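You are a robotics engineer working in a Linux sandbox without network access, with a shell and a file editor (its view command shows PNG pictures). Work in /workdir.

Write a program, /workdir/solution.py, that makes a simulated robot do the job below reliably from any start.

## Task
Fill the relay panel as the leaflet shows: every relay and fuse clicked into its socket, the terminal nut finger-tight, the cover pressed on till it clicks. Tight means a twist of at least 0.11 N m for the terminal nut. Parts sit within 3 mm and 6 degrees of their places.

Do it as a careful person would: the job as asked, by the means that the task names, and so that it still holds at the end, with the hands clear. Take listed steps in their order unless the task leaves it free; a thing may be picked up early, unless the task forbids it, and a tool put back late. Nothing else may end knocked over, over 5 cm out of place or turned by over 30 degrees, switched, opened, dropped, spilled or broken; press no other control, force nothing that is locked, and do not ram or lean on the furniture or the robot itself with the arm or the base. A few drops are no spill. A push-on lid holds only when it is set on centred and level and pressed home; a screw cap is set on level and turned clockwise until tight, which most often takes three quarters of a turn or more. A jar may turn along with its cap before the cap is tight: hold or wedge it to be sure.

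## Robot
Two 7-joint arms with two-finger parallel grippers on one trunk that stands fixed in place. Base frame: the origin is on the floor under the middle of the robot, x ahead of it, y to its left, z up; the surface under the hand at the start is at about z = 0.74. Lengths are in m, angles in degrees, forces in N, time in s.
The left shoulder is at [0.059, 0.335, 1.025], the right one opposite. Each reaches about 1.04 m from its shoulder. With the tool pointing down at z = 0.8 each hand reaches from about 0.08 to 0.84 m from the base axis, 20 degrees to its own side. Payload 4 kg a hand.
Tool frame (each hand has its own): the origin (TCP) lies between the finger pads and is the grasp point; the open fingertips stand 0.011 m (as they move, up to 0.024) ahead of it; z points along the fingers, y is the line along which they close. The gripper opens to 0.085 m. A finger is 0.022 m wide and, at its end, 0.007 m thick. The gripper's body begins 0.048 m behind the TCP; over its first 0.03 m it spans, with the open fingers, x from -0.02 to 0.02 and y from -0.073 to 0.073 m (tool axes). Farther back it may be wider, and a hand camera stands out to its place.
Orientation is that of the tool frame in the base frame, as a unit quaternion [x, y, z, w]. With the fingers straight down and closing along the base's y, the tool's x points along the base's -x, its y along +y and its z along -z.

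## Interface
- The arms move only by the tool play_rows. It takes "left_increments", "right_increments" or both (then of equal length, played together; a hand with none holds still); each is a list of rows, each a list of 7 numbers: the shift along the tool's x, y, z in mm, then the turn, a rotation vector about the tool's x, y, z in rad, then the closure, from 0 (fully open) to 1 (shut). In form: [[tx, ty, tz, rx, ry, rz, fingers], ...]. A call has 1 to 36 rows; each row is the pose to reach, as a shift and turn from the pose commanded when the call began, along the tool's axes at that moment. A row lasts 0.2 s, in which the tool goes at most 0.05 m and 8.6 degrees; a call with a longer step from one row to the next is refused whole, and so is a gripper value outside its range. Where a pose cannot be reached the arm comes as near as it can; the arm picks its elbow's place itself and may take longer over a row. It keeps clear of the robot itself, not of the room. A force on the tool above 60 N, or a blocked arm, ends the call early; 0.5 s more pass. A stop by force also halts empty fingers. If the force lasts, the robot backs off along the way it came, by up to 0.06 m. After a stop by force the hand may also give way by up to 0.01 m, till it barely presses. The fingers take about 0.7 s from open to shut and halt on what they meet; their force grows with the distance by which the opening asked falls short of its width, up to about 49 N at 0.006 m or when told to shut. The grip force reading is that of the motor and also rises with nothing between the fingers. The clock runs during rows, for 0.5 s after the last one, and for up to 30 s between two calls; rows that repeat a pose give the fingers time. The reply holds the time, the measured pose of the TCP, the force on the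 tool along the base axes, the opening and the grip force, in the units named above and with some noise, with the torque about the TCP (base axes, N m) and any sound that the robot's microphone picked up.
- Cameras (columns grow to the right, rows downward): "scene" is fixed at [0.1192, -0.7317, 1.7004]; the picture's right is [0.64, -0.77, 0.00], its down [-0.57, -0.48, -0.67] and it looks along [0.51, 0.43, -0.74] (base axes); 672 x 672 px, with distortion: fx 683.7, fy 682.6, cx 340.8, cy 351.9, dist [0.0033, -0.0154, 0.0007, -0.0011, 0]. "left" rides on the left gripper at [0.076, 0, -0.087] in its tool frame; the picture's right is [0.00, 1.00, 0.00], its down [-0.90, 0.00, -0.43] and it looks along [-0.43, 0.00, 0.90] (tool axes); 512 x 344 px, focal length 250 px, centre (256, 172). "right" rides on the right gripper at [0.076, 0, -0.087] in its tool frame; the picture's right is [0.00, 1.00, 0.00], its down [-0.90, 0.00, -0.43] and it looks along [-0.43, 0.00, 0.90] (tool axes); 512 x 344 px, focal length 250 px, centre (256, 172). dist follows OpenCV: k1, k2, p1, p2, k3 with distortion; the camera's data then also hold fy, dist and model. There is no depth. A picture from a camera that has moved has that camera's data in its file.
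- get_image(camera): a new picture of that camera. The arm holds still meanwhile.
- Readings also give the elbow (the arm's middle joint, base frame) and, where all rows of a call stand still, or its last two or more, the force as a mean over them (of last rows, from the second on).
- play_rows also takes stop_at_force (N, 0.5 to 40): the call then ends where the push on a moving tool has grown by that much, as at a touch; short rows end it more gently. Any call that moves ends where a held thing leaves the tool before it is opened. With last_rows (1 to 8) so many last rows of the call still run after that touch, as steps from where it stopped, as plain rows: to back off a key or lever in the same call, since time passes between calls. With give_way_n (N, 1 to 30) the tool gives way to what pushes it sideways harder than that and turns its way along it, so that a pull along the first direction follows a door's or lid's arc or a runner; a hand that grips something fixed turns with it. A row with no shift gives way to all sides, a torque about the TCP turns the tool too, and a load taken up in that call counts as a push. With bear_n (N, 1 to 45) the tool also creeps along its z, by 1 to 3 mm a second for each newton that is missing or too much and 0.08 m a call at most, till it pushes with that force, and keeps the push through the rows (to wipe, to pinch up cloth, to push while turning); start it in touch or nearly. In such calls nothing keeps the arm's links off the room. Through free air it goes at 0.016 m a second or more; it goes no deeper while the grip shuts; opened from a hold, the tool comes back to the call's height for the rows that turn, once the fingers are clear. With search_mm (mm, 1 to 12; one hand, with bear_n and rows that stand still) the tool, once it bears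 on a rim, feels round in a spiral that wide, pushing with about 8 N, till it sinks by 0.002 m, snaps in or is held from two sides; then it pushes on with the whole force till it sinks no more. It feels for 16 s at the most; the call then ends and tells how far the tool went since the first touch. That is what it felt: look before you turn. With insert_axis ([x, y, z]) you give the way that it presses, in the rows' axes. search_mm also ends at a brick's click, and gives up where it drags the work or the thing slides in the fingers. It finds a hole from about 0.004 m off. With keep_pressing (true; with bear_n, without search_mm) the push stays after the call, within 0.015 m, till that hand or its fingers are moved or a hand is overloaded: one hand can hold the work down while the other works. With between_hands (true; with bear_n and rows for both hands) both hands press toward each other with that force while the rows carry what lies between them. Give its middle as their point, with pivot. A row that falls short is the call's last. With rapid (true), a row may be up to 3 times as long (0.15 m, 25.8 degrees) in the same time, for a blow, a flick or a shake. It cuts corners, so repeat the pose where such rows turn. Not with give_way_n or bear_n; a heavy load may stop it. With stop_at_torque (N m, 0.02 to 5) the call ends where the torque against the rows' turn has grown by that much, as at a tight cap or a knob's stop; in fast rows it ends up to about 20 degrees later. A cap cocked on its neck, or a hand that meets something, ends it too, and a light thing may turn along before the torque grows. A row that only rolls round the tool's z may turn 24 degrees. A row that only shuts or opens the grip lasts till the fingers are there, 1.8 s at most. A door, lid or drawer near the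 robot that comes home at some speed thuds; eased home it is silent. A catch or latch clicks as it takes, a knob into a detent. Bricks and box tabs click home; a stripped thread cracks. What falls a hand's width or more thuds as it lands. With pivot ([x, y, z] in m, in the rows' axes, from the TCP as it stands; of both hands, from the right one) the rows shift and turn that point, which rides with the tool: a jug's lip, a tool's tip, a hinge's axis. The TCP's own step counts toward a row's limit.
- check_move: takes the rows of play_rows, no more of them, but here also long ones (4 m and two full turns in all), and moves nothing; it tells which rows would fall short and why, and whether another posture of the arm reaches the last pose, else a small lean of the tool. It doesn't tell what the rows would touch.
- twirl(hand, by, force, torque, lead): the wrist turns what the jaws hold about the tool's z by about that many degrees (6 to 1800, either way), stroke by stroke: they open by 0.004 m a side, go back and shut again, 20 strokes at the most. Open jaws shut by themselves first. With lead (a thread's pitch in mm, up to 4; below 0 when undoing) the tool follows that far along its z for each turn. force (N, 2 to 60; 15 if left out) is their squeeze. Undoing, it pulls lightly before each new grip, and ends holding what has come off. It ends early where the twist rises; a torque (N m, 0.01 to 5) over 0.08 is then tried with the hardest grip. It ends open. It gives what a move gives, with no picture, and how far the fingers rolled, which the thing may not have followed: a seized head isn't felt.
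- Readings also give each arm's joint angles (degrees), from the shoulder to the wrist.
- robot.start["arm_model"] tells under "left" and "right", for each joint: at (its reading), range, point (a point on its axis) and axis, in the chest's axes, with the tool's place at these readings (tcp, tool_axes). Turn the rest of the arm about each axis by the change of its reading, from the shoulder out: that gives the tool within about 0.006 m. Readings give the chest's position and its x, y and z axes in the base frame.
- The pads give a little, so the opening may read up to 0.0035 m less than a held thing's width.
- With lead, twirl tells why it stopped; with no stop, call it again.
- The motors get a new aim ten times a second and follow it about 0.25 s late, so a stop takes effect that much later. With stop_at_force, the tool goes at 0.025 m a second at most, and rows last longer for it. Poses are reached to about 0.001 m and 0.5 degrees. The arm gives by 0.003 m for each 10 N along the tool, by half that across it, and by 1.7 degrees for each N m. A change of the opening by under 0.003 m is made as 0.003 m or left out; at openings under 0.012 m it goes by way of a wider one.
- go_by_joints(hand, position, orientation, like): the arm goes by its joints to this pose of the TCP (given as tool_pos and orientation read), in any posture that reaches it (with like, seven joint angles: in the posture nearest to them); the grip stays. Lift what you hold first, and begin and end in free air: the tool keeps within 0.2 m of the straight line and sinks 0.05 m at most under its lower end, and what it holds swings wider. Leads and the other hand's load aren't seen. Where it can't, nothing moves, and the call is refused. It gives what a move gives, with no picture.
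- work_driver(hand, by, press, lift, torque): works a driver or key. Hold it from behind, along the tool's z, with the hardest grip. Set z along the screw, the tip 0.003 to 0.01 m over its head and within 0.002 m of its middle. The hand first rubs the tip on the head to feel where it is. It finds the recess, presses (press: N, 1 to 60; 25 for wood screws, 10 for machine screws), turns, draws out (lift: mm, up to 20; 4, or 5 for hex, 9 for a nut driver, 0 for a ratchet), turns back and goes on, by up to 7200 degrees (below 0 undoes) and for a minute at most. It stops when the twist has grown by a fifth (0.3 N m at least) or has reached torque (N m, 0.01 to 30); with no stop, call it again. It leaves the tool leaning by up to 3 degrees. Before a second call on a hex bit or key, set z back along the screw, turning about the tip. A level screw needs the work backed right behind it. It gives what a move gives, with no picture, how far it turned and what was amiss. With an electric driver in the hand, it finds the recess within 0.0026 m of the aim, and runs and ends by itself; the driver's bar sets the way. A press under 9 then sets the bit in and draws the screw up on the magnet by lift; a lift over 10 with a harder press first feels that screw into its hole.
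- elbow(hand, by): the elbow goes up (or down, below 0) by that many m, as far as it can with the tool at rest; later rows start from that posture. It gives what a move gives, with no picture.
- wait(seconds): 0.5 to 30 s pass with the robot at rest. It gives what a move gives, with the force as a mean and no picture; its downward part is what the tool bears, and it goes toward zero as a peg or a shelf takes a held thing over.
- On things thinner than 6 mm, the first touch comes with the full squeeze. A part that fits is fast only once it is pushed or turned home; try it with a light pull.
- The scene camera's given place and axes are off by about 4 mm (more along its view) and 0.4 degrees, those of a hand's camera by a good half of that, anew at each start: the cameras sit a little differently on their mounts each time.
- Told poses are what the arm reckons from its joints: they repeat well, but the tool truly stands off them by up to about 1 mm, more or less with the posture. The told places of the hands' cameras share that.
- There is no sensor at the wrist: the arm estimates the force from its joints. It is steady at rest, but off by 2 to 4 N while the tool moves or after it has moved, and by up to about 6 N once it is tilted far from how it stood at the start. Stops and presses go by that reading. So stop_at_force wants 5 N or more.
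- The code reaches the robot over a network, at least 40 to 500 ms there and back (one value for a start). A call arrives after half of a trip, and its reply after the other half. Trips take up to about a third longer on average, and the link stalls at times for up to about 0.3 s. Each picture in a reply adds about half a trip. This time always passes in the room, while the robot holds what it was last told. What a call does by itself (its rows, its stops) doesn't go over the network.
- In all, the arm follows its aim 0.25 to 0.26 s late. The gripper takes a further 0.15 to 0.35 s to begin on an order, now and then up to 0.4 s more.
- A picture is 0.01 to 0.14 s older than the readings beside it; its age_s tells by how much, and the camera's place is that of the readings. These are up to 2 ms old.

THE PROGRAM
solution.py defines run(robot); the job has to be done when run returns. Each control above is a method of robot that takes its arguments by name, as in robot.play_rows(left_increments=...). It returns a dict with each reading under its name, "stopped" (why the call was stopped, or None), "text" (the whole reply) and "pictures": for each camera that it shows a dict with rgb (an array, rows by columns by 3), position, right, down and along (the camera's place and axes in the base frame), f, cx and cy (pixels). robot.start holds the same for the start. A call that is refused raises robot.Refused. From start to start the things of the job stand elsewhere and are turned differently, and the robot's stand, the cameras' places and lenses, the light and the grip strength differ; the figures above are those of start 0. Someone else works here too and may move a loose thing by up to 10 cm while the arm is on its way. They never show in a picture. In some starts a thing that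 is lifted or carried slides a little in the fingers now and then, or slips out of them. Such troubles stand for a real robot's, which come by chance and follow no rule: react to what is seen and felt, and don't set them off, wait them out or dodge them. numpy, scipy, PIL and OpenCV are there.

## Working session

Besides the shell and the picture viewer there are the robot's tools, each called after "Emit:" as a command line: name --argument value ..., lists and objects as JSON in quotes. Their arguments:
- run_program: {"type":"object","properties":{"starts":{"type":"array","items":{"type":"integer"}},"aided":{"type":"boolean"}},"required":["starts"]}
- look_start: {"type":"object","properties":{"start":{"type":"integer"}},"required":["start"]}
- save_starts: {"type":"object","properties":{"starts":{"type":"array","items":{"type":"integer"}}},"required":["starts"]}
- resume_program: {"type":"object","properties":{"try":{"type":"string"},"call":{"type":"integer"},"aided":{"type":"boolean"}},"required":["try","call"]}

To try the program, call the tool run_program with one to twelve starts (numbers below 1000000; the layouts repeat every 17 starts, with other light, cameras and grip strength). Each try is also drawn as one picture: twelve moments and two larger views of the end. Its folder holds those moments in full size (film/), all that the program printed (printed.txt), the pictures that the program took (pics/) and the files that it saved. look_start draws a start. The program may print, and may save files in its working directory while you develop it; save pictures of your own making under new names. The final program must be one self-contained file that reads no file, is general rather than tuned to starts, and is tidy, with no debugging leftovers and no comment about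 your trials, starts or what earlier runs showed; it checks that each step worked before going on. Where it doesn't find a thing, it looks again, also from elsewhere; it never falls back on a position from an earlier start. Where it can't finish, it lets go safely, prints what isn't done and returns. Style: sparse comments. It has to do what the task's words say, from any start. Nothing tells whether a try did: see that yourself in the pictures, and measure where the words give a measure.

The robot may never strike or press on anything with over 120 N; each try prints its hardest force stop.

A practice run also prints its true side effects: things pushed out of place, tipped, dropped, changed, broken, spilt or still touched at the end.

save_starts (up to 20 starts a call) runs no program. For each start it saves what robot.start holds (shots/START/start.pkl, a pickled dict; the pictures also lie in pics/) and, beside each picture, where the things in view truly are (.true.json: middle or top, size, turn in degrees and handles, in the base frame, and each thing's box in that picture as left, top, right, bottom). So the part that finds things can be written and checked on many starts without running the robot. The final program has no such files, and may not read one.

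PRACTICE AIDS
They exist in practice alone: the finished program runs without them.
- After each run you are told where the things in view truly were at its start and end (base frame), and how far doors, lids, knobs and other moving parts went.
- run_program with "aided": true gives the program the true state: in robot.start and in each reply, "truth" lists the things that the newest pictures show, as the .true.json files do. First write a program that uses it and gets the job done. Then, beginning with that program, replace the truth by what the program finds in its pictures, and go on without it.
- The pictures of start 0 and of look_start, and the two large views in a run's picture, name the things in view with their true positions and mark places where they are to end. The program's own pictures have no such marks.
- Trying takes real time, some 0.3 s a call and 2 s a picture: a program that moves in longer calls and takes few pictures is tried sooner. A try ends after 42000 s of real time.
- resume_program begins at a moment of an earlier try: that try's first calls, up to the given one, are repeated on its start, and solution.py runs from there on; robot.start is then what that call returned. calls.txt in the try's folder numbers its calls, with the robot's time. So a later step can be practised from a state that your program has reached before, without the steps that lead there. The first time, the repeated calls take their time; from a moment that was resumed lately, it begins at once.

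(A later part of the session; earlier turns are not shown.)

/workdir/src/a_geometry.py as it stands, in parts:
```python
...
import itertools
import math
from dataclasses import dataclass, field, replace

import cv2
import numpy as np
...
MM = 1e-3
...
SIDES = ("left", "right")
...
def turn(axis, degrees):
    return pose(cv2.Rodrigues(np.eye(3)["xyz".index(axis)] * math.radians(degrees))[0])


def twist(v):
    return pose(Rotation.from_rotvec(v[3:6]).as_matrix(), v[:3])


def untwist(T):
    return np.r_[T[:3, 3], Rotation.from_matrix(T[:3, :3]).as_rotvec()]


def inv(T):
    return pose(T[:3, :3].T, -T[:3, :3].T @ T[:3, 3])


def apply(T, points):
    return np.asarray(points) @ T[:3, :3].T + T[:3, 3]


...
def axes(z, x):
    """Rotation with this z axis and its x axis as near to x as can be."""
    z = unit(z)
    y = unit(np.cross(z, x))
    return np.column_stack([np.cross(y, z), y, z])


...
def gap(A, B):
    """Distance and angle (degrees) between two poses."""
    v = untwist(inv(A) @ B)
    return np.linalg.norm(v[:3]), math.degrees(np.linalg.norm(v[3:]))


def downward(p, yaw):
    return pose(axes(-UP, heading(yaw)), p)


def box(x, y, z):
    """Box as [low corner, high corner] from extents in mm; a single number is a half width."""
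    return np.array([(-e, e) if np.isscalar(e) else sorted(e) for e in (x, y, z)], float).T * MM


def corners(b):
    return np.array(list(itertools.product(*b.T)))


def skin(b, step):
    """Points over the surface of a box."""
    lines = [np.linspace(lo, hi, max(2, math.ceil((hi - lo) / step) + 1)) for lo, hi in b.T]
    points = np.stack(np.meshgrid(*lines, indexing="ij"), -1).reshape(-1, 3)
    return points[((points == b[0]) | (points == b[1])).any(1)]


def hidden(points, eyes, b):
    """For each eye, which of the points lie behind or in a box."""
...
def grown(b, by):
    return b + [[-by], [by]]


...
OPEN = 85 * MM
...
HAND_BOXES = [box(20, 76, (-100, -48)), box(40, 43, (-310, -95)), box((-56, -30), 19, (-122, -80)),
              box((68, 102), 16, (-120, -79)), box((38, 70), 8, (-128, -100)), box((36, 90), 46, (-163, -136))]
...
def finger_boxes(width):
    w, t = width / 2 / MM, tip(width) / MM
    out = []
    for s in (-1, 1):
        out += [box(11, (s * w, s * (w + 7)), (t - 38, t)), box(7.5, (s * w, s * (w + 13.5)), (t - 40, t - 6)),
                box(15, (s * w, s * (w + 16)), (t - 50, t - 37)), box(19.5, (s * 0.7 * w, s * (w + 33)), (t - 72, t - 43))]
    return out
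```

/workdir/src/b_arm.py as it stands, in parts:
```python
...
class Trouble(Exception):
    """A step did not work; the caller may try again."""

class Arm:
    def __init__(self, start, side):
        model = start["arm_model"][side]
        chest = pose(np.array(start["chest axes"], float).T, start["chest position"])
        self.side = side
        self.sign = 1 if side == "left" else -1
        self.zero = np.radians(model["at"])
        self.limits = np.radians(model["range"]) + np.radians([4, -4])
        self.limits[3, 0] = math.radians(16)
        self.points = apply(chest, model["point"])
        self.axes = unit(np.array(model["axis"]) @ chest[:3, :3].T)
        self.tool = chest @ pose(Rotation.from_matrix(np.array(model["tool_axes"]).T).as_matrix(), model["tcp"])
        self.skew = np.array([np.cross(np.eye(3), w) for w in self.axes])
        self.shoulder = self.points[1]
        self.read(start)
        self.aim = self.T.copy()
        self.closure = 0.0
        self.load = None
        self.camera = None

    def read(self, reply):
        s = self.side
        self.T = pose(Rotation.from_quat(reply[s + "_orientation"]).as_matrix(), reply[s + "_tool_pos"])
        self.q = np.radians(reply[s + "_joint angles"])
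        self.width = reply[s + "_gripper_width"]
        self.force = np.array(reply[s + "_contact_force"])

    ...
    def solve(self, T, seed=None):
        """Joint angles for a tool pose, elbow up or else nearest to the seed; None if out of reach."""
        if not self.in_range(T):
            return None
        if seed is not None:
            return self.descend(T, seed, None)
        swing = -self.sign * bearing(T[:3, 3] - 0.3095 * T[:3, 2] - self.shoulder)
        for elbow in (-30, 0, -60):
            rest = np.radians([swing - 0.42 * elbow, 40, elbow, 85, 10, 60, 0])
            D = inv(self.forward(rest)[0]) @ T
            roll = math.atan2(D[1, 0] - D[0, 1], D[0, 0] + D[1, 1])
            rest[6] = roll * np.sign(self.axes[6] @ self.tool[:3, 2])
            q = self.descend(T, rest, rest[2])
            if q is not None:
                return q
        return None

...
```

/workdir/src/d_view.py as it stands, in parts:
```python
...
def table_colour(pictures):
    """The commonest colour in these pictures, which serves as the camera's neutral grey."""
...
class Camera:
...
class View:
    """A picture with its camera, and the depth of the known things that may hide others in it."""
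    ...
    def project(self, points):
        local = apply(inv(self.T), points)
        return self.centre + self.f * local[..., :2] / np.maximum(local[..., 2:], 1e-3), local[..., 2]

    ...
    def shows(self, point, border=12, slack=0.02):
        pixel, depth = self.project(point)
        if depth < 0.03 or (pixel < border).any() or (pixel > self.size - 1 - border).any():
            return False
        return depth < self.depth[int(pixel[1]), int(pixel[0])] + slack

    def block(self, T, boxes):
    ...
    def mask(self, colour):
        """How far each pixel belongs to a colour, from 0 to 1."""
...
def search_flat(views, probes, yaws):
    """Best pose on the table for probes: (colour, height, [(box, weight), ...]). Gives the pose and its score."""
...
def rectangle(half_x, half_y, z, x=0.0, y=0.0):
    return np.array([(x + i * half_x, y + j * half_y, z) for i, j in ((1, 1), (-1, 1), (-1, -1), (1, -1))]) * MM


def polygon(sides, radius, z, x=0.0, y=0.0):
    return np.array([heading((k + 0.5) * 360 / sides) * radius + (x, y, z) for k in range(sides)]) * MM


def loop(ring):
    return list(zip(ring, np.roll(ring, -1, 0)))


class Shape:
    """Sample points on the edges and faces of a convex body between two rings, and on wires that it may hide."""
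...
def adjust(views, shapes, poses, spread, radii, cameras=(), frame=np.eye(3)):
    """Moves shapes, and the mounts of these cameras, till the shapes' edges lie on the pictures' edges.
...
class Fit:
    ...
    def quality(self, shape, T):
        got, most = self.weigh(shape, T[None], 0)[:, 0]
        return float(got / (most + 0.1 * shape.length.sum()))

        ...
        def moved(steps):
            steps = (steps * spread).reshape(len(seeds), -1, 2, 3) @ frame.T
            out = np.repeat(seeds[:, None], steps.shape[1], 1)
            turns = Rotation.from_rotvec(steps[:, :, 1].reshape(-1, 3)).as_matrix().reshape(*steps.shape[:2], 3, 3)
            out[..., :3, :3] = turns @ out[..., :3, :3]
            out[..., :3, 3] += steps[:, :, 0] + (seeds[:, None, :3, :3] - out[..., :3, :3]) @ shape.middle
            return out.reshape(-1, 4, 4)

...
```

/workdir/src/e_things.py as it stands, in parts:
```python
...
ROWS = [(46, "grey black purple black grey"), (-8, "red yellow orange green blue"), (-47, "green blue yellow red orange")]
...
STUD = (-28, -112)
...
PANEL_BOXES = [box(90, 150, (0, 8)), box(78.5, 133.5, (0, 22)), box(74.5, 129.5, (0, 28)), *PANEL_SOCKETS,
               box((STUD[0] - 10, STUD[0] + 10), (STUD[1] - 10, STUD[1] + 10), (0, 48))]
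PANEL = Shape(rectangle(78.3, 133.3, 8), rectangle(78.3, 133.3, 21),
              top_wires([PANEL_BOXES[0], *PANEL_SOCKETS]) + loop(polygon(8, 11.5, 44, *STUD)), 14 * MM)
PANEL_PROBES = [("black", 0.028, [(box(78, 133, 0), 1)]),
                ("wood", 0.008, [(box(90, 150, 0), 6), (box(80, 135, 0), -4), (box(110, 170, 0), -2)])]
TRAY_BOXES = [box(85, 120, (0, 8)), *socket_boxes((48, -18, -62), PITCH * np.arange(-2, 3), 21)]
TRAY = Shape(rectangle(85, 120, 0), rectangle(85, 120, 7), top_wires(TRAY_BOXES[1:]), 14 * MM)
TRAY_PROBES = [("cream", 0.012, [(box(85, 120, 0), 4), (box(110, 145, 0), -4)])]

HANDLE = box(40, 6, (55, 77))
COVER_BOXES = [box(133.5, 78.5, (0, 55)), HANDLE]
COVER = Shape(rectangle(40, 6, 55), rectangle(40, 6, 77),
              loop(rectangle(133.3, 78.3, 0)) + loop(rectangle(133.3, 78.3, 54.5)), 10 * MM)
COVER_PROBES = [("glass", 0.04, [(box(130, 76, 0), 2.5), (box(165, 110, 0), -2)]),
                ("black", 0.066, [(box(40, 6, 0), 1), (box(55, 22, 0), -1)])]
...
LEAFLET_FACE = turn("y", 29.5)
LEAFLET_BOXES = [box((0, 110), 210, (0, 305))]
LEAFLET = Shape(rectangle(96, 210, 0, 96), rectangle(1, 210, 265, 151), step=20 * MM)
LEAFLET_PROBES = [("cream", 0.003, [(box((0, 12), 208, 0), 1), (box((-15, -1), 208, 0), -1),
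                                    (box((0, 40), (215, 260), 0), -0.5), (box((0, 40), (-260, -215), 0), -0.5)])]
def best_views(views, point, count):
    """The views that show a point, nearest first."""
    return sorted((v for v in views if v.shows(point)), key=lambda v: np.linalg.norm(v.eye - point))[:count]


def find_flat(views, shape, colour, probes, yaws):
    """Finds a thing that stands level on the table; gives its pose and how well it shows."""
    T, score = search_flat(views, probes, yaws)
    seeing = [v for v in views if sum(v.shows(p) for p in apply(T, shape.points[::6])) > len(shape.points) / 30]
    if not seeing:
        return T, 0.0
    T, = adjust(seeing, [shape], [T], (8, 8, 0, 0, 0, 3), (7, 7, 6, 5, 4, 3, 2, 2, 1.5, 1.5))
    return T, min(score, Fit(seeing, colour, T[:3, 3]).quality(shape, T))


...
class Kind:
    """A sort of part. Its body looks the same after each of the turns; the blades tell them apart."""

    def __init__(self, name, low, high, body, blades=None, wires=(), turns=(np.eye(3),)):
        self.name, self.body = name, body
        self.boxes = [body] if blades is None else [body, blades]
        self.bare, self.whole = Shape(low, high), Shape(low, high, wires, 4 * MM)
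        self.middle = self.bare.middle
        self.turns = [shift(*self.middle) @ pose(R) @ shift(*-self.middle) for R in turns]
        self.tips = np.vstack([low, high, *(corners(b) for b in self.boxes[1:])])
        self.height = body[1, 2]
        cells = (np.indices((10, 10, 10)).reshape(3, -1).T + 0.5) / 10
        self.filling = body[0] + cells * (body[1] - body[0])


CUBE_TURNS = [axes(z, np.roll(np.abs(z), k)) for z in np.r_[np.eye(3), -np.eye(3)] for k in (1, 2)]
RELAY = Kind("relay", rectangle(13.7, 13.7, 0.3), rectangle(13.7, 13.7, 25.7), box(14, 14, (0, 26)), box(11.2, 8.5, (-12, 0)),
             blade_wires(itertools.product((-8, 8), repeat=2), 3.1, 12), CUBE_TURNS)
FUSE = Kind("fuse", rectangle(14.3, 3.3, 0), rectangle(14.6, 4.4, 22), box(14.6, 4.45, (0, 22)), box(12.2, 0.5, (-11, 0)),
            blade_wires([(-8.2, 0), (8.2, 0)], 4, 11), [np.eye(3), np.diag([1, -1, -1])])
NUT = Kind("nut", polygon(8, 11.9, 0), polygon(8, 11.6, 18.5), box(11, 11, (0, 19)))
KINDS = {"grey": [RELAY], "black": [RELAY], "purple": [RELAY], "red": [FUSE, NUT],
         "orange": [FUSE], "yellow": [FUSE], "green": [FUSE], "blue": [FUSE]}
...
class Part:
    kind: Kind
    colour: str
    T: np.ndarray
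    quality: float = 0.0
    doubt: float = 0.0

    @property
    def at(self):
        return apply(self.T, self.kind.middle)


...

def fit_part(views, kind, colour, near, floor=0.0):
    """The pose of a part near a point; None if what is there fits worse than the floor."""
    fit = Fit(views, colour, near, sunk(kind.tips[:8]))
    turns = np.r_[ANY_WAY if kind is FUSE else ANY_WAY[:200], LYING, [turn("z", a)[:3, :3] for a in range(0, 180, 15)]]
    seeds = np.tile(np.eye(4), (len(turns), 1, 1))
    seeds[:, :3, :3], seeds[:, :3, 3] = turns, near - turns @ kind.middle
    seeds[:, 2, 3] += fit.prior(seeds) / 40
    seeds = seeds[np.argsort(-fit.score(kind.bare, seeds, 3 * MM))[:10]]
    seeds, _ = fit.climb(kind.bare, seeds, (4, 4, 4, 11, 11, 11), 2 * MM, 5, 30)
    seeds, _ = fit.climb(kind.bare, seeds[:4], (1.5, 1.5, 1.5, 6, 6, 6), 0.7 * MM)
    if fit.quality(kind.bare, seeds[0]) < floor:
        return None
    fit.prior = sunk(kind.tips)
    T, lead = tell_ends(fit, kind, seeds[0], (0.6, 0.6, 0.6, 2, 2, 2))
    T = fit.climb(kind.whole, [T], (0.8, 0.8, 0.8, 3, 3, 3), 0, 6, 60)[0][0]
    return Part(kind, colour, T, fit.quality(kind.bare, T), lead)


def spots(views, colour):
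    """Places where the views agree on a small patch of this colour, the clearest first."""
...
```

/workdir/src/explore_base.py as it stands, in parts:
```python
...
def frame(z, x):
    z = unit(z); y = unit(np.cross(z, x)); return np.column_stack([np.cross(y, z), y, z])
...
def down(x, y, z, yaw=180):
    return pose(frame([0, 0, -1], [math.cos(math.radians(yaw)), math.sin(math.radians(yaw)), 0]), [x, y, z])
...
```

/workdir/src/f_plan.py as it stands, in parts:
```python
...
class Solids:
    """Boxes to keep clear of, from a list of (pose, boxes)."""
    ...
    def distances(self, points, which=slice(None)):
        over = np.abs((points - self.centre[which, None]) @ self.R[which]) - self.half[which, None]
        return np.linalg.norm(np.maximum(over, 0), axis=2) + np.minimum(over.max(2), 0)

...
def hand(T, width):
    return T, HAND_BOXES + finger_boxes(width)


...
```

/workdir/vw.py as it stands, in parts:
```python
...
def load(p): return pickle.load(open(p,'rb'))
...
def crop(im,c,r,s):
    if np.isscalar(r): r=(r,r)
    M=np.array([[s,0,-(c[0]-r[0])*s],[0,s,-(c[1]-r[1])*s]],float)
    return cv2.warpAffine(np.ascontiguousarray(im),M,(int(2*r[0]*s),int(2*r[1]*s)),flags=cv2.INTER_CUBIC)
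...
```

View /workdir/v/a.png

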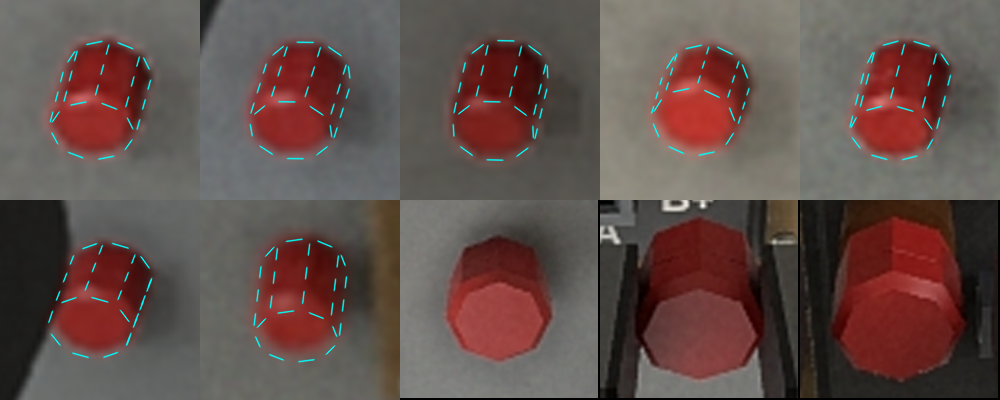

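```bash
cd /workdir && cp -r src src_bak1 && python - <<'E'
import re
def sub(f,a,b,n=1):
    s=open(f).read(); assert s.count(a)>=1,(f,a); open(f,'w').write(s.replace(a,b) if n==0 else s.replace(a,b,n))
sub('src/a_geometry.py','import math\nfrom dataclasses','import math\nfrom collections import Counter\nfrom contextlib import contextmanager\nfrom dataclasses')
sub('src/a_geometry.py','def downward(p, yaw):','''def between(A, B, step, swivel=0.13):
    """Poses along the straight way from A to B, at most a step (m) and a swivel (rad) apart."""
    v = untwist(inv(A) @ B)
    n = max(1, math.ceil(np.linalg.norm(v[:3]) / step), math.ceil(np.linalg.norm(v[3:]) / swivel))
    return [A @ twist(v * k / n) for k in range(1, n + 1)]


def downward(p, yaw):''')
sub('src/b_arm.py','''class Arm:''','''class Refusal(Trouble):
    """The robot would not do a call, and nothing has moved."""


class Dropped(Trouble):
    """A load has left the hand."""


class Arm:''')
sub('src/b_arm.py','''        self.shoulder = self.points[1]
''','''        self.shoulder = self.points[1]
        self.spin = np.sign(self.axes[6] @ self.tool[:3, 2])
''')
sub('src/b_arm.py','roll * np.sign(self.axes[6] @ self.tool[:3, 2])','roll * self.spin')
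sub('src/b_arm.py','''        self.load = None
''','''        self.load = None
        self.span = 0.0
''')
E
cat > src/c_rig.py <<'E'


class Rig:
    """The robot's controls, in terms of tool poses in the base frame."""

    def __init__(self, robot):
        self.robot = robot
        self.arms = [Arm(robot.start, side) for side in SIDES]
        self.sounds = ""
        self.lost_at = None

    def other(self, arm):
        return self.arms[arm is self.arms[0]]

    def holder(self):
        return next((arm for arm in self.arms if arm.load), None)

    def call(self, name, **arguments):
        try:
            return getattr(self.robot, name)(**arguments)
        except self.robot.Refused as refusal:
            raise Refusal(f"{name} was refused: {refusal}")

    def take_in(self, reply, arm, goal):
        """Reads the reply to a move; tells why the move stopped, or None."""
        for each in self.arms:
            each.read(reply)
        self.sounds += "".join(line for line in reply["text"].splitlines() if line.startswith("heard"))
        arrived = goal is not None and not reply["stopped"] and np.less(gap(arm.T, goal), (5 * MM, 3)).all()
        arm.aim = (goal if arrived else arm.T).copy()
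        for each in self.arms:
            if each.load and each.width < each.span - 4 * MM:
                name, each.load, self.lost_at = each.load.name, None, each.T[:3, 3]
                raise Dropped(f"the {name} slipped out of the {each.side} hand")
        return reply["stopped"]

    def clicked(self):
        return "snap" in self.sounds or "click" in self.sounds

    def play(self, arm, poses, **options):
        """Plays these poses as rows; tells why the call stopped, or None."""
        steps = [untwist(inv(arm.aim) @ T) for T in poses]
        rows = [[*(v[:3] / MM).tolist(), *v[3:].tolist(), arm.closure] for v in steps]
        reply = self.call("play_rows", **{arm.side + "_increments": rows}, **options)
        return self.take_in(reply, arm, None if "bear_n" in options else poses[-1])

    def line(self, arm, T, step=0.04, **options):
        """Moves straight to a pose; tells why it stopped, or None."""
        poses = between(arm.aim, T, step)
        for i in range(0, len(poses), 30):
            stopped = self.play(arm, poses[i:i + 30], **options)
            if stopped:
                return stopped
        return None

    def move(self, arm, T, step=0.04):
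        stopped = self.line(arm, T, step)
        if stopped or gap(arm.T, T)[0] > 6 * MM:
            raise Trouble(f"the {arm.side} hand did not get there ({stopped})")

    def feel(self, arm, T, step=2.5 * MM, force=8):
        """Moves to a pose or till it touches something; tells how far it fell short."""
        self.line(arm, T, step, stop_at_force=force)
        return gap(arm.T, T)[0]

    def press(self, arm, force, **options):
        """Bears straight down."""
        if "search_mm" in options:
            options["insert_axis"] = (-arm.aim[2, :3]).tolist()
        return self.play(arm, [arm.aim] * 5, bear_n=force, **options)

    def grip(self, arm, width):
        closure = float(np.clip(1 - width / OPEN, 0, 1))
        if abs(closure - arm.closure) > 0.005:
            arm.closure = closure
            self.play(arm, [arm.aim])

    def release(self, arm, by):
        arm.load = None
        self.grip(arm, arm.span + by)

    def roll(self, arm, degrees):
        while abs(degrees) > 1:
            part = float(np.clip(degrees, -170, 170))
            if self.play(arm, between(arm.aim, arm.aim @ turn("z", part), 1, 0.36)):
                raise Trouble(f"the {arm.side} hand could not roll")
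            degrees -= part

    def swing(self, arm, T, q):
        """Goes by the joints to a pose, in the posture q."""
        reply = self.call("go_by_joints", hand=arm.side, position=T[:3, 3].tolist(), like=np.degrees(q).tolist(),
                          orientation=Rotation.from_matrix(T[:3, :3]).as_quat().tolist())
        if self.take_in(reply, arm, T) or gap(arm.T, T)[0] > 6 * MM:
            raise Trouble(f"the {arm.side} hand did not get there ({reply['stopped']})")

    @contextmanager
    def visiting(self, arm, opening=None):
        """Whatever happens meanwhile, the hand comes back the way it went; with no load, it opens first."""
        way_in = inv(arm.aim)
        try:
            yield
        finally:
            if opening and not arm.load and arm.closure > 1 - opening / OPEN:
                self.grip(arm, opening)
            self.line(arm, inv(way_in), 0.02)

    def shoot(self, arm):
        """A picture by an arm's camera, with the boxes of the hands as they stand."""
        picture = self.call("get_image", camera=arm.side)["pictures"][arm.side]
        return picture, [(each.T, [grown(b, MM) for b in finger_boxes(each.width)] + HAND_BOXES[:1 if each is arm else None])
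                         for each in self.arms]
E
python - <<'E'
def sub(f,a,b):
    s=open(f).read(); assert s.count(a)==1,(f,a,s.count(a)); open(f,'w').write(s.replace(a,b))
f='/workdir/src/e_things.py'
sub(f,'''(STUD[1] - 10, STUD[1] + 10), (0, 48))]''','''(STUD[1] - 10, STUD[1] + 10), (0, 48)),
               box((78, 120), (-107, -93), (0, 22)), box((92, 126), (-118, -82), (0, 3))]''')
sub(f,'''HANDLE = box(40, 6, (55, 77))
COVER_BOXES = [box(133.5, 78.5, (0, 55)), HANDLE]
COVER = Shape(rectangle(40, 6, 55), rectangle(40, 6, 77),
              loop(rectangle(133.3, 78.3, 0)) + loop(rectangle(133.3, 78.3, 54.5)), 10 * MM)
''','')
sub(f,'''    """A sort of part. Its body looks the same after each of the turns; the blades tell them apart."""

    def __init__(self, name, low, high, body, blades=None, wires=(), turns=(np.eye(3),)):
        self.name, self.body = name, body
        self.boxes = [body] if blades is None else [body, blades]
        self.bare, self.whole = Shape(low, high), Shape(low, high, wires, 4 * MM)
''','''    """A sort of part, gripped by its first box. That looks the same after each of the turns; the wires tell them apart."""

    def __init__(self, name, low, high, boxes, wires=(), turns=(np.eye(3),), step=4 * MM):
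        self.name, self.boxes = name, boxes
        self.body = body = boxes[0]
        self.bare, self.whole = Shape(low, high), Shape(low, high, wires, step)
        self.skin = np.vstack([skin(b, 2 * step) for b in boxes])
''')
sub(f,'''box(14, 14, (0, 26)), box(11.2, 8.5, (-12, 0)),
             blade_wires''','''
             [box(14, 14, (0, 26)), box(11.2, 8.5, (-12, 0))],
             blade_wires''')
sub(f,'''box(14.6, 4.45, (0, 22)), box(12.2, 0.5, (-11, 0)),
''','''
            [box(14.6, 4.45, (0, 22)), box(12.2, 0.5, (-11, 0))],
''')
sub(f,'''NUT = Kind("nut", polygon(8, 11.9, 0), polygon(8, 11.6, 18.5), box(11, 11, (0, 19)))
''','''NUT = Kind("nut", polygon(8, 11, 0), polygon(8, 10.7, 18), [box(11, 11, (0, 19))])
COVER = Kind("cover", rectangle(40, 6, 55), rectangle(40, 6, 77), [box(40, 6, (55, 77)), box(133.5, 78.5, (0, 55))],
             loop(rectangle(133.3, 78.3, 0)) + loop(rectangle(133.3, 78.3, 54.5)), step=10 * MM)
''')
sub(f,'''    quality: float = 0.0
    doubt: float = 0.0
''','''    quality: float = 0.0
    lead: float = 0.0

    @property
    def name(self):
        return f"{self.colour} {self.kind.name}" if self.kind in (RELAY, FUSE) else self.kind.name
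''')
sub(f,'''def fit_part(views, kind, colour, near, floor=0.0):
    """The pose of a part near a point; None if what is there fits worse than the floor."""''','''def spill(views, kind, colour, T):
    """How many times larger than a part the patch of its colour is."""
    ratios = []
    for view in views:
        labels = cv2.connectedComponents(np.uint8(view.mask(colour) > 0.5))[1]
        hull = cv2.convexHull(np.int32(view.project(apply(T, corners(kind.body)))[0]))
        under = labels[cv2.fillConvexPoly(np.zeros(labels.shape, np.uint8), hull, 1) > 0]
        if under.any():
            ratios.append((labels == np.bincount(under[under > 0]).argmax()).sum() / len(under))
    return np.median(ratios) if ratios else 0.0


def fit_part(views, kind, colour, near):
    """The pose of a part near a point, in any position."""''')
sub(f,'''    if fit.quality(kind.bare, seeds[0]) < floor:
        return None
''','')
sub(f,'''    return Part(kind, colour, T, fit.quality(kind.bare, T), lead)
''','''    excess = max(0.0, spill(views, kind, colour, T) - 1.4) if colour in HUES else 0.0
    return Part(kind, colour, T, fit.quality(kind.bare, T) - 0.25 * excess, lead)
''')
sub(f,'''def find_flat(views, shape, colour, probes, yaws):
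    """Finds a thing that stands level on the table; gives its pose and how well it shows."""
    T, score = search_flat(views, probes, yaws)
    seeing = [v for v in views if sum(v.shows(p) for p in apply(T, shape.points[::6])) > len(shape.points) / 30]
    if not seeing:
        return T, 0.0
    T, = adjust(seeing, [shape], [T], (8, 8, 0, 0, 0, 3), (7, 7, 6, 5, 4, 3, 2, 2, 1.5, 1.5))
    return T, min(score, Fit(seeing, colour, T[:3, 3]).quality(shape, T))
''','''def find_flat(views, shape, probes, yaws, least):
    """The pose of a thing that stands level on the table, or None if it shows less clearly than that."""
    T, score = search_flat(views, probes, yaws)
    if score < least:
        return None
    return adjust(views, [shape], [T], (8, 8, 0, 0, 0, 3), (7, 7, 6, 5, 4, 3, 2, 2, 1.5, 1.5))[0]
''')
s=open(f).read().replace(', \n',',\n'); open(f,'w').write(s)
E
cat > src/g_bench.py <<'E'


# ---------------------------------------------------------------- what is known of the table

STOCK = Counter([(FUSE if row else RELAY, colour) for row, (_, colours) in enumerate(ROWS) for colour in colours.split()]
                + [(NUT, "red")])
LEAST_QUALITY = {"grey": 0.04, "black": 0.17}


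def convincing(part):
    return part.quality > LEAST_QUALITY.get(part.colour, 0.25)


class Bench:
    def __init__(self):
        self.panel = self.tray = self.leaflet = self.cover = None
        self.loose, self.seated, self.ruled_out = [], [], []

    def fixtures(self, but=None):
        things = [(self.panel, PANEL_BOXES), (self.tray, TRAY_BOXES)]
        if self.leaflet is not None:
            things.append((self.leaflet @ LEAFLET_FACE, LEAFLET_BOXES))
        things += [(part.T, part.kind.boxes) for part in (*self.seated, self.cover) if part and part is not but]
        return [(T, boxes) for T, boxes in things if T is not None]

    def things(self, but=None):
        return self.fixtures(but) + [(part.T, part.kind.boxes) for part in self.loose if part is not but]

    def solids(self, but=None, more=()):
        return Solids([TABLE_TOP, *self.things(but), *more])

    def missing(self):
        return STOCK - Counter((part.kind, part.colour) for part in self.loose + self.seated)

    def find_fixtures(self, views, cameras):
        """Finds the large things in views from all over the table, and blocks them out of these views."""
        self.tray = self.leaflet = self.cover = None
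        if self.panel is None:
            found = [search_flat(views, probes, range(-30, 31, 2)) for probes in (PANEL_PROBES, TRAY_PROBES)]
            if found[0][1] < 0.35:
                raise Trouble("the panel is not to be seen")
            shapes, poses = zip(*((shape, T) for shape, (T, score) in zip((PANEL, TRAY), found) if score > 0.35))
            radii = (6, 6, 5, 5, 4, 4, 3, 3, 2, 2, 2, 1.5, 1.5, 1.5)
            self.panel = adjust(views, shapes, poses, (5, 5, 0, 0, 0, 2), radii, cameras)[0]
        self.block_out(views)
        self.tray = find_flat(views, TRAY, TRAY_PROBES, range(-44, 45, 2), 0.5)
        self.block_out(views)
        self.leaflet = find_flat(views, LEAFLET, LEAFLET_PROBES, range(-44, 45, 2), 0.5)
        self.find_cover(views)
        self.block_out(views)

    def find_cover(self, views):
        T = find_flat(views, COVER.whole, COVER_PROBES, range(0, 180, 4), 0.6)
        self.cover = None if T is None else Part(COVER, "black", T)

    def block_out(self, views, but=None):
        for view, (T, boxes) in itertools.product(views, self.fixtures(but)):
            view.block(T, boxes)

    def has_room(self, part):
        """Whether a part can be where it seems to be."""
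        inside = self.solids(part).distances(apply(part.T, part.kind.filling[::7])).min(0) < -MM
        return inside.mean() < 0.25 and part.at[0] > 0.235 and abs(part.at[1]) < 0.64

    def discover(self, views):
        """Looks in these views for the parts whose places are not known."""
        found = []
        for colour in sorted({colour for _, colour in self.missing()}):
            known = [part.at for part in self.loose if part.colour == colour]
            known += [at for at, shade in self.ruled_out if shade == colour]
            for near, merit in spots(views, colour)[:8]:
                seeing = best_views(views, near, 6)
                if len(seeing) > 1 and all(np.linalg.norm((near - at)[:2]) > 12 * MM for at in known):
                    part = max((fit_part(seeing, kind, colour, near) for kind in KINDS[colour]), key=lambda p: p.quality)
                    found.append((part.quality + 0.5 * merit, part))
        for _, part in sorted(found, key=lambda entry: -entry[0]):
            if (part.kind, part.colour) in self.missing() and convincing(part) and self.has_room(part):
                self.loose.append(part)

    def update(self, views, around):
        """Measures the loose parts around a point anew, and forgets those that are no longer there."""
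        for part in [part for part in self.loose if np.linalg.norm(part.at - around) < 0.09]:
            seeing = best_views(views, part.at, 6)
            if len(seeing) < 2:
                continue
            new = fit_part(seeing, part.kind, part.colour, part.at)
            part.T, part.quality, part.lead = new.T, new.quality, new.lead
            if not convincing(part):
                self.loose.remove(part)
        self.discover(views)

    def free_spot(self):
        """A place on the table within easy reach of both hands, with room around it."""
        grid = np.array([(x, y, TABLE) for x in np.arange(0.34, 0.52, 0.015) for y in np.arange(-0.4, 0.4, 0.015)])
        room = Solids(self.things()).distances(grid).min(0)
        return grid[np.argmax(np.minimum(room, 0.08) - 0.08 * np.linalg.norm((grid - STATION)[:, :2], axis=1))]
E
cat > dev.py <<'E'
import glob, pickle, time, sys
from vw import sheet, crop, load
exec(''.join(open(f).read() for f in sorted(glob.glob('/workdir/src/[a-y]_*.py'))))
np.set_printoptions(suppress=True,linewidth=200,precision=3); cv2.setNumThreads(1)
def mkviews(S,grey=None):
    if grey is None: grey={c:Camera(table_colour([p for p in S if p['cam']==c])) for c in SIDES}
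    V=[]
    for p in S:
        v=View(p,grey[p['cam']]); v.raw=p['rgb']; v.cam=p['cam']
        for side in SIDES:
            v.block(p['T'][side],[grown(b,MM) for b in finger_boxes(p['width'][side])]+(HAND_BOXES[:1] if side==p['cam'] else HAND_BOXES))
        V.append(v)
    return V
def truths(S):
    out={}
    for p in S:
        for t in p['truth'] or []:
            out[(t['name'],*np.round(t['centre'][:2],2))]=t
    o=[]
    for t in out.values():
        if not any(u['name']==t['name'] and np.linalg.norm(np.subtract(u['centre'],t['centre']))<.006 for u in o): o.append(t)
    return o
def drawshape(v,shape,T,r=None,s=None,col=(0,255,255),im=None):
    P=apply(T,shape.points); eye=apply(inv(T),v.eye)[None]
    vis=((eye@shape.one.T>(shape.one*shape.points).sum(1))|(eye@shape.two.T>(shape.two*shape.points).sum(1)))[0]
    vis[shape.wire]=~hidden(shape.points[shape.wire],eye,shape.core)[0]
    c,d=v.project(apply(T,shape.middle))
    if r is None: c,r,s=np.array([256,172.]),np.array([256,172]),s or 1
    else: r=r*v.f/d; s=s/(2*r)
    if im is None: im=crop(v.raw,c,r,s*1.0001)
    for p,a,l in zip(P[vis],shape.along[vis]@T[:3,:3].T,shape.length[vis]):
        U,d=v.project(np.array([p-a*l*.25,p+a*l*.25]))
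        if d.min()<.02: continue
        U=np.clip((U-c+r)*s*16,-1e6,1e6).astype(int)
        cv2.line(im,tuple(U[0]),tuple(U[1]),col,1,cv2.LINE_AA,4)
    return im
def tname(t): return ('red',NUT) if 'nut' in t['name'] else (t['name'].split()[0],RELAY if 'relay' in t['name'] else FUSE)
def tparts(S): return [t for t in truths(S) if not any(k in t['name'] for k in('cover','leaf','holder'))]
def tcentre(p): return apply(p.T,[0,0,{RELAY:.007,FUSE:.0055,NUT:.0095,COVER:.0385}[p.kind]])
E
cat > t1.py <<'E'
from dev import *
FX=load('data/fix.pkl')
for s in map(int,sys.argv[1:]):
    S=load(f'data/survey{s}.pkl'); V=mkviews(S); b=Bench(); t0=time.time()
    b.find_fixtures(V,[V[-1].camera,V[0].camera]); t1=time.time(); b.discover(V); r=FX[s]
    d=lambda A,B:'None' if A is None else '%.1f/%.1f'%(gap(A,B)[0]*1e3,min(gap(A,B)[1],180-gap(A,B)[1]))
    line=f'{s:2d} {t1-t0:.0f}+{time.time()-t1:.0f}s '+' '.join(d(A,r[k]) for A,k in ((b.panel,'panel'),(b.tray,'tray'),(b.leaflet,'leaflet'),(b.cover and b.cover.T,'cover')))
    TP=tparts(S)
    for p in b.loose:
        e=min(np.linalg.norm(tcentre(p)-t['centre']) for t in TP if tname(t)==(p.colour,p.kind))
        if e>.004: line+=f' [{p.name} e{e*1e3:.0f} q{p.quality:.2f} l{p.lead:.2f}]'
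    print(line,'missing',[(k.name,c) for k,c in b.missing().elements()],flush=True)
    pickle.dump(dict(panel=b.panel,tray=b.tray,leaflet=b.leaflet,cover=b.cover.T,parts=[(p.kind.name,p.colour,p.T,p.quality,p.lead) for p in b.loose]),open(f'data/bench{s}.pkl','wb'))
E
export OMP_NUM_THREADS=1; python t1.py 0 1 2 3 4 5 6 7 8 > /tmp/o1 2>&1 & OMP_NUM_THREADS=1 python t1.py 9 10 11 12 13 14 15 16 > /tmp/o2 2>&1; wait; cat /tmp/o1 /tmp/o2 | cut -c1-220
```

```text
 0 3+8s 0.0/0.0 0.0/0.0 0.2/0.1 0.2/0.0 missing []
 1 3+7s 0.0/0.0 0.0/0.0 0.2/0.0 0.5/0.1 missing []
 2 3+8s 0.0/0.0 0.0/0.0 2.0/0.0 0.1/0.1 missing []
 3 3+7s 0.0/0.0 0.0/0.0 0.2/0.1 0.2/0.0 [grey relay e550 q0.09 l0.02] missing []
 4 3+8s 0.0/0.0 0.0/0.0 1.1/0.1 0.1/0.0 missing []
 5 3+7s 0.0/0.0 0.0/0.0 1.5/0.0 0.0/0.0 missing []
 6 3+8s 0.0/0.0 0.0/0.0 1.9/0.0 0.1/0.1 [grey relay e13 q0.19 l0.01] missing []
 7 3+8s 0.0/0.0 0.0/0.0 1.2/0.2 0.3/0.0 missing []
 8 3+7s 0.0/0.0 0.0/0.0 0.4/0.0 0.1/0.0 missing []
 9 3+8s 0.0/0.0 0.0/0.0 1.2/0.1 0.1/0.1 [grey relay e10 q0.16 l0.02] missing []
10 3+7s 0.0/0.0 0.0/0.0 1.9/0.1 0.6/0.0 [grey relay e5 q0.13 l0.05] missing []
11 3+7s 0.0/0.0 0.0/0.0 1.0/0.0 0.0/0.0 [black relay e4 q0.42 l0.04] missing []
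12 3+7s 0.0/0.0 0.0/0.0 1.4/0.0 0.3/0.0 missing []
13 3+7s 0.0/0.0 0.0/0.0 1.4/0.1 0.0/0.1 [grey relay e13 q0.16 l0.01] missing []
14 3+7s 0.0/0.0 0.0/0.0 0.9/0.0 0.3/0.0 missing []
15 3+7s 0.0/0.0 0.0/0.0 0.8/0.0 0.2/0.0 missing [('fuse', 'green')]
16 3+7s 0.0/0.0 0.0/0.0 1.1/0.0 0.5/0.1 [red fuse e12 q0.53 l0.01] [grey relay e4 q0.23 l0.06] missing []
```

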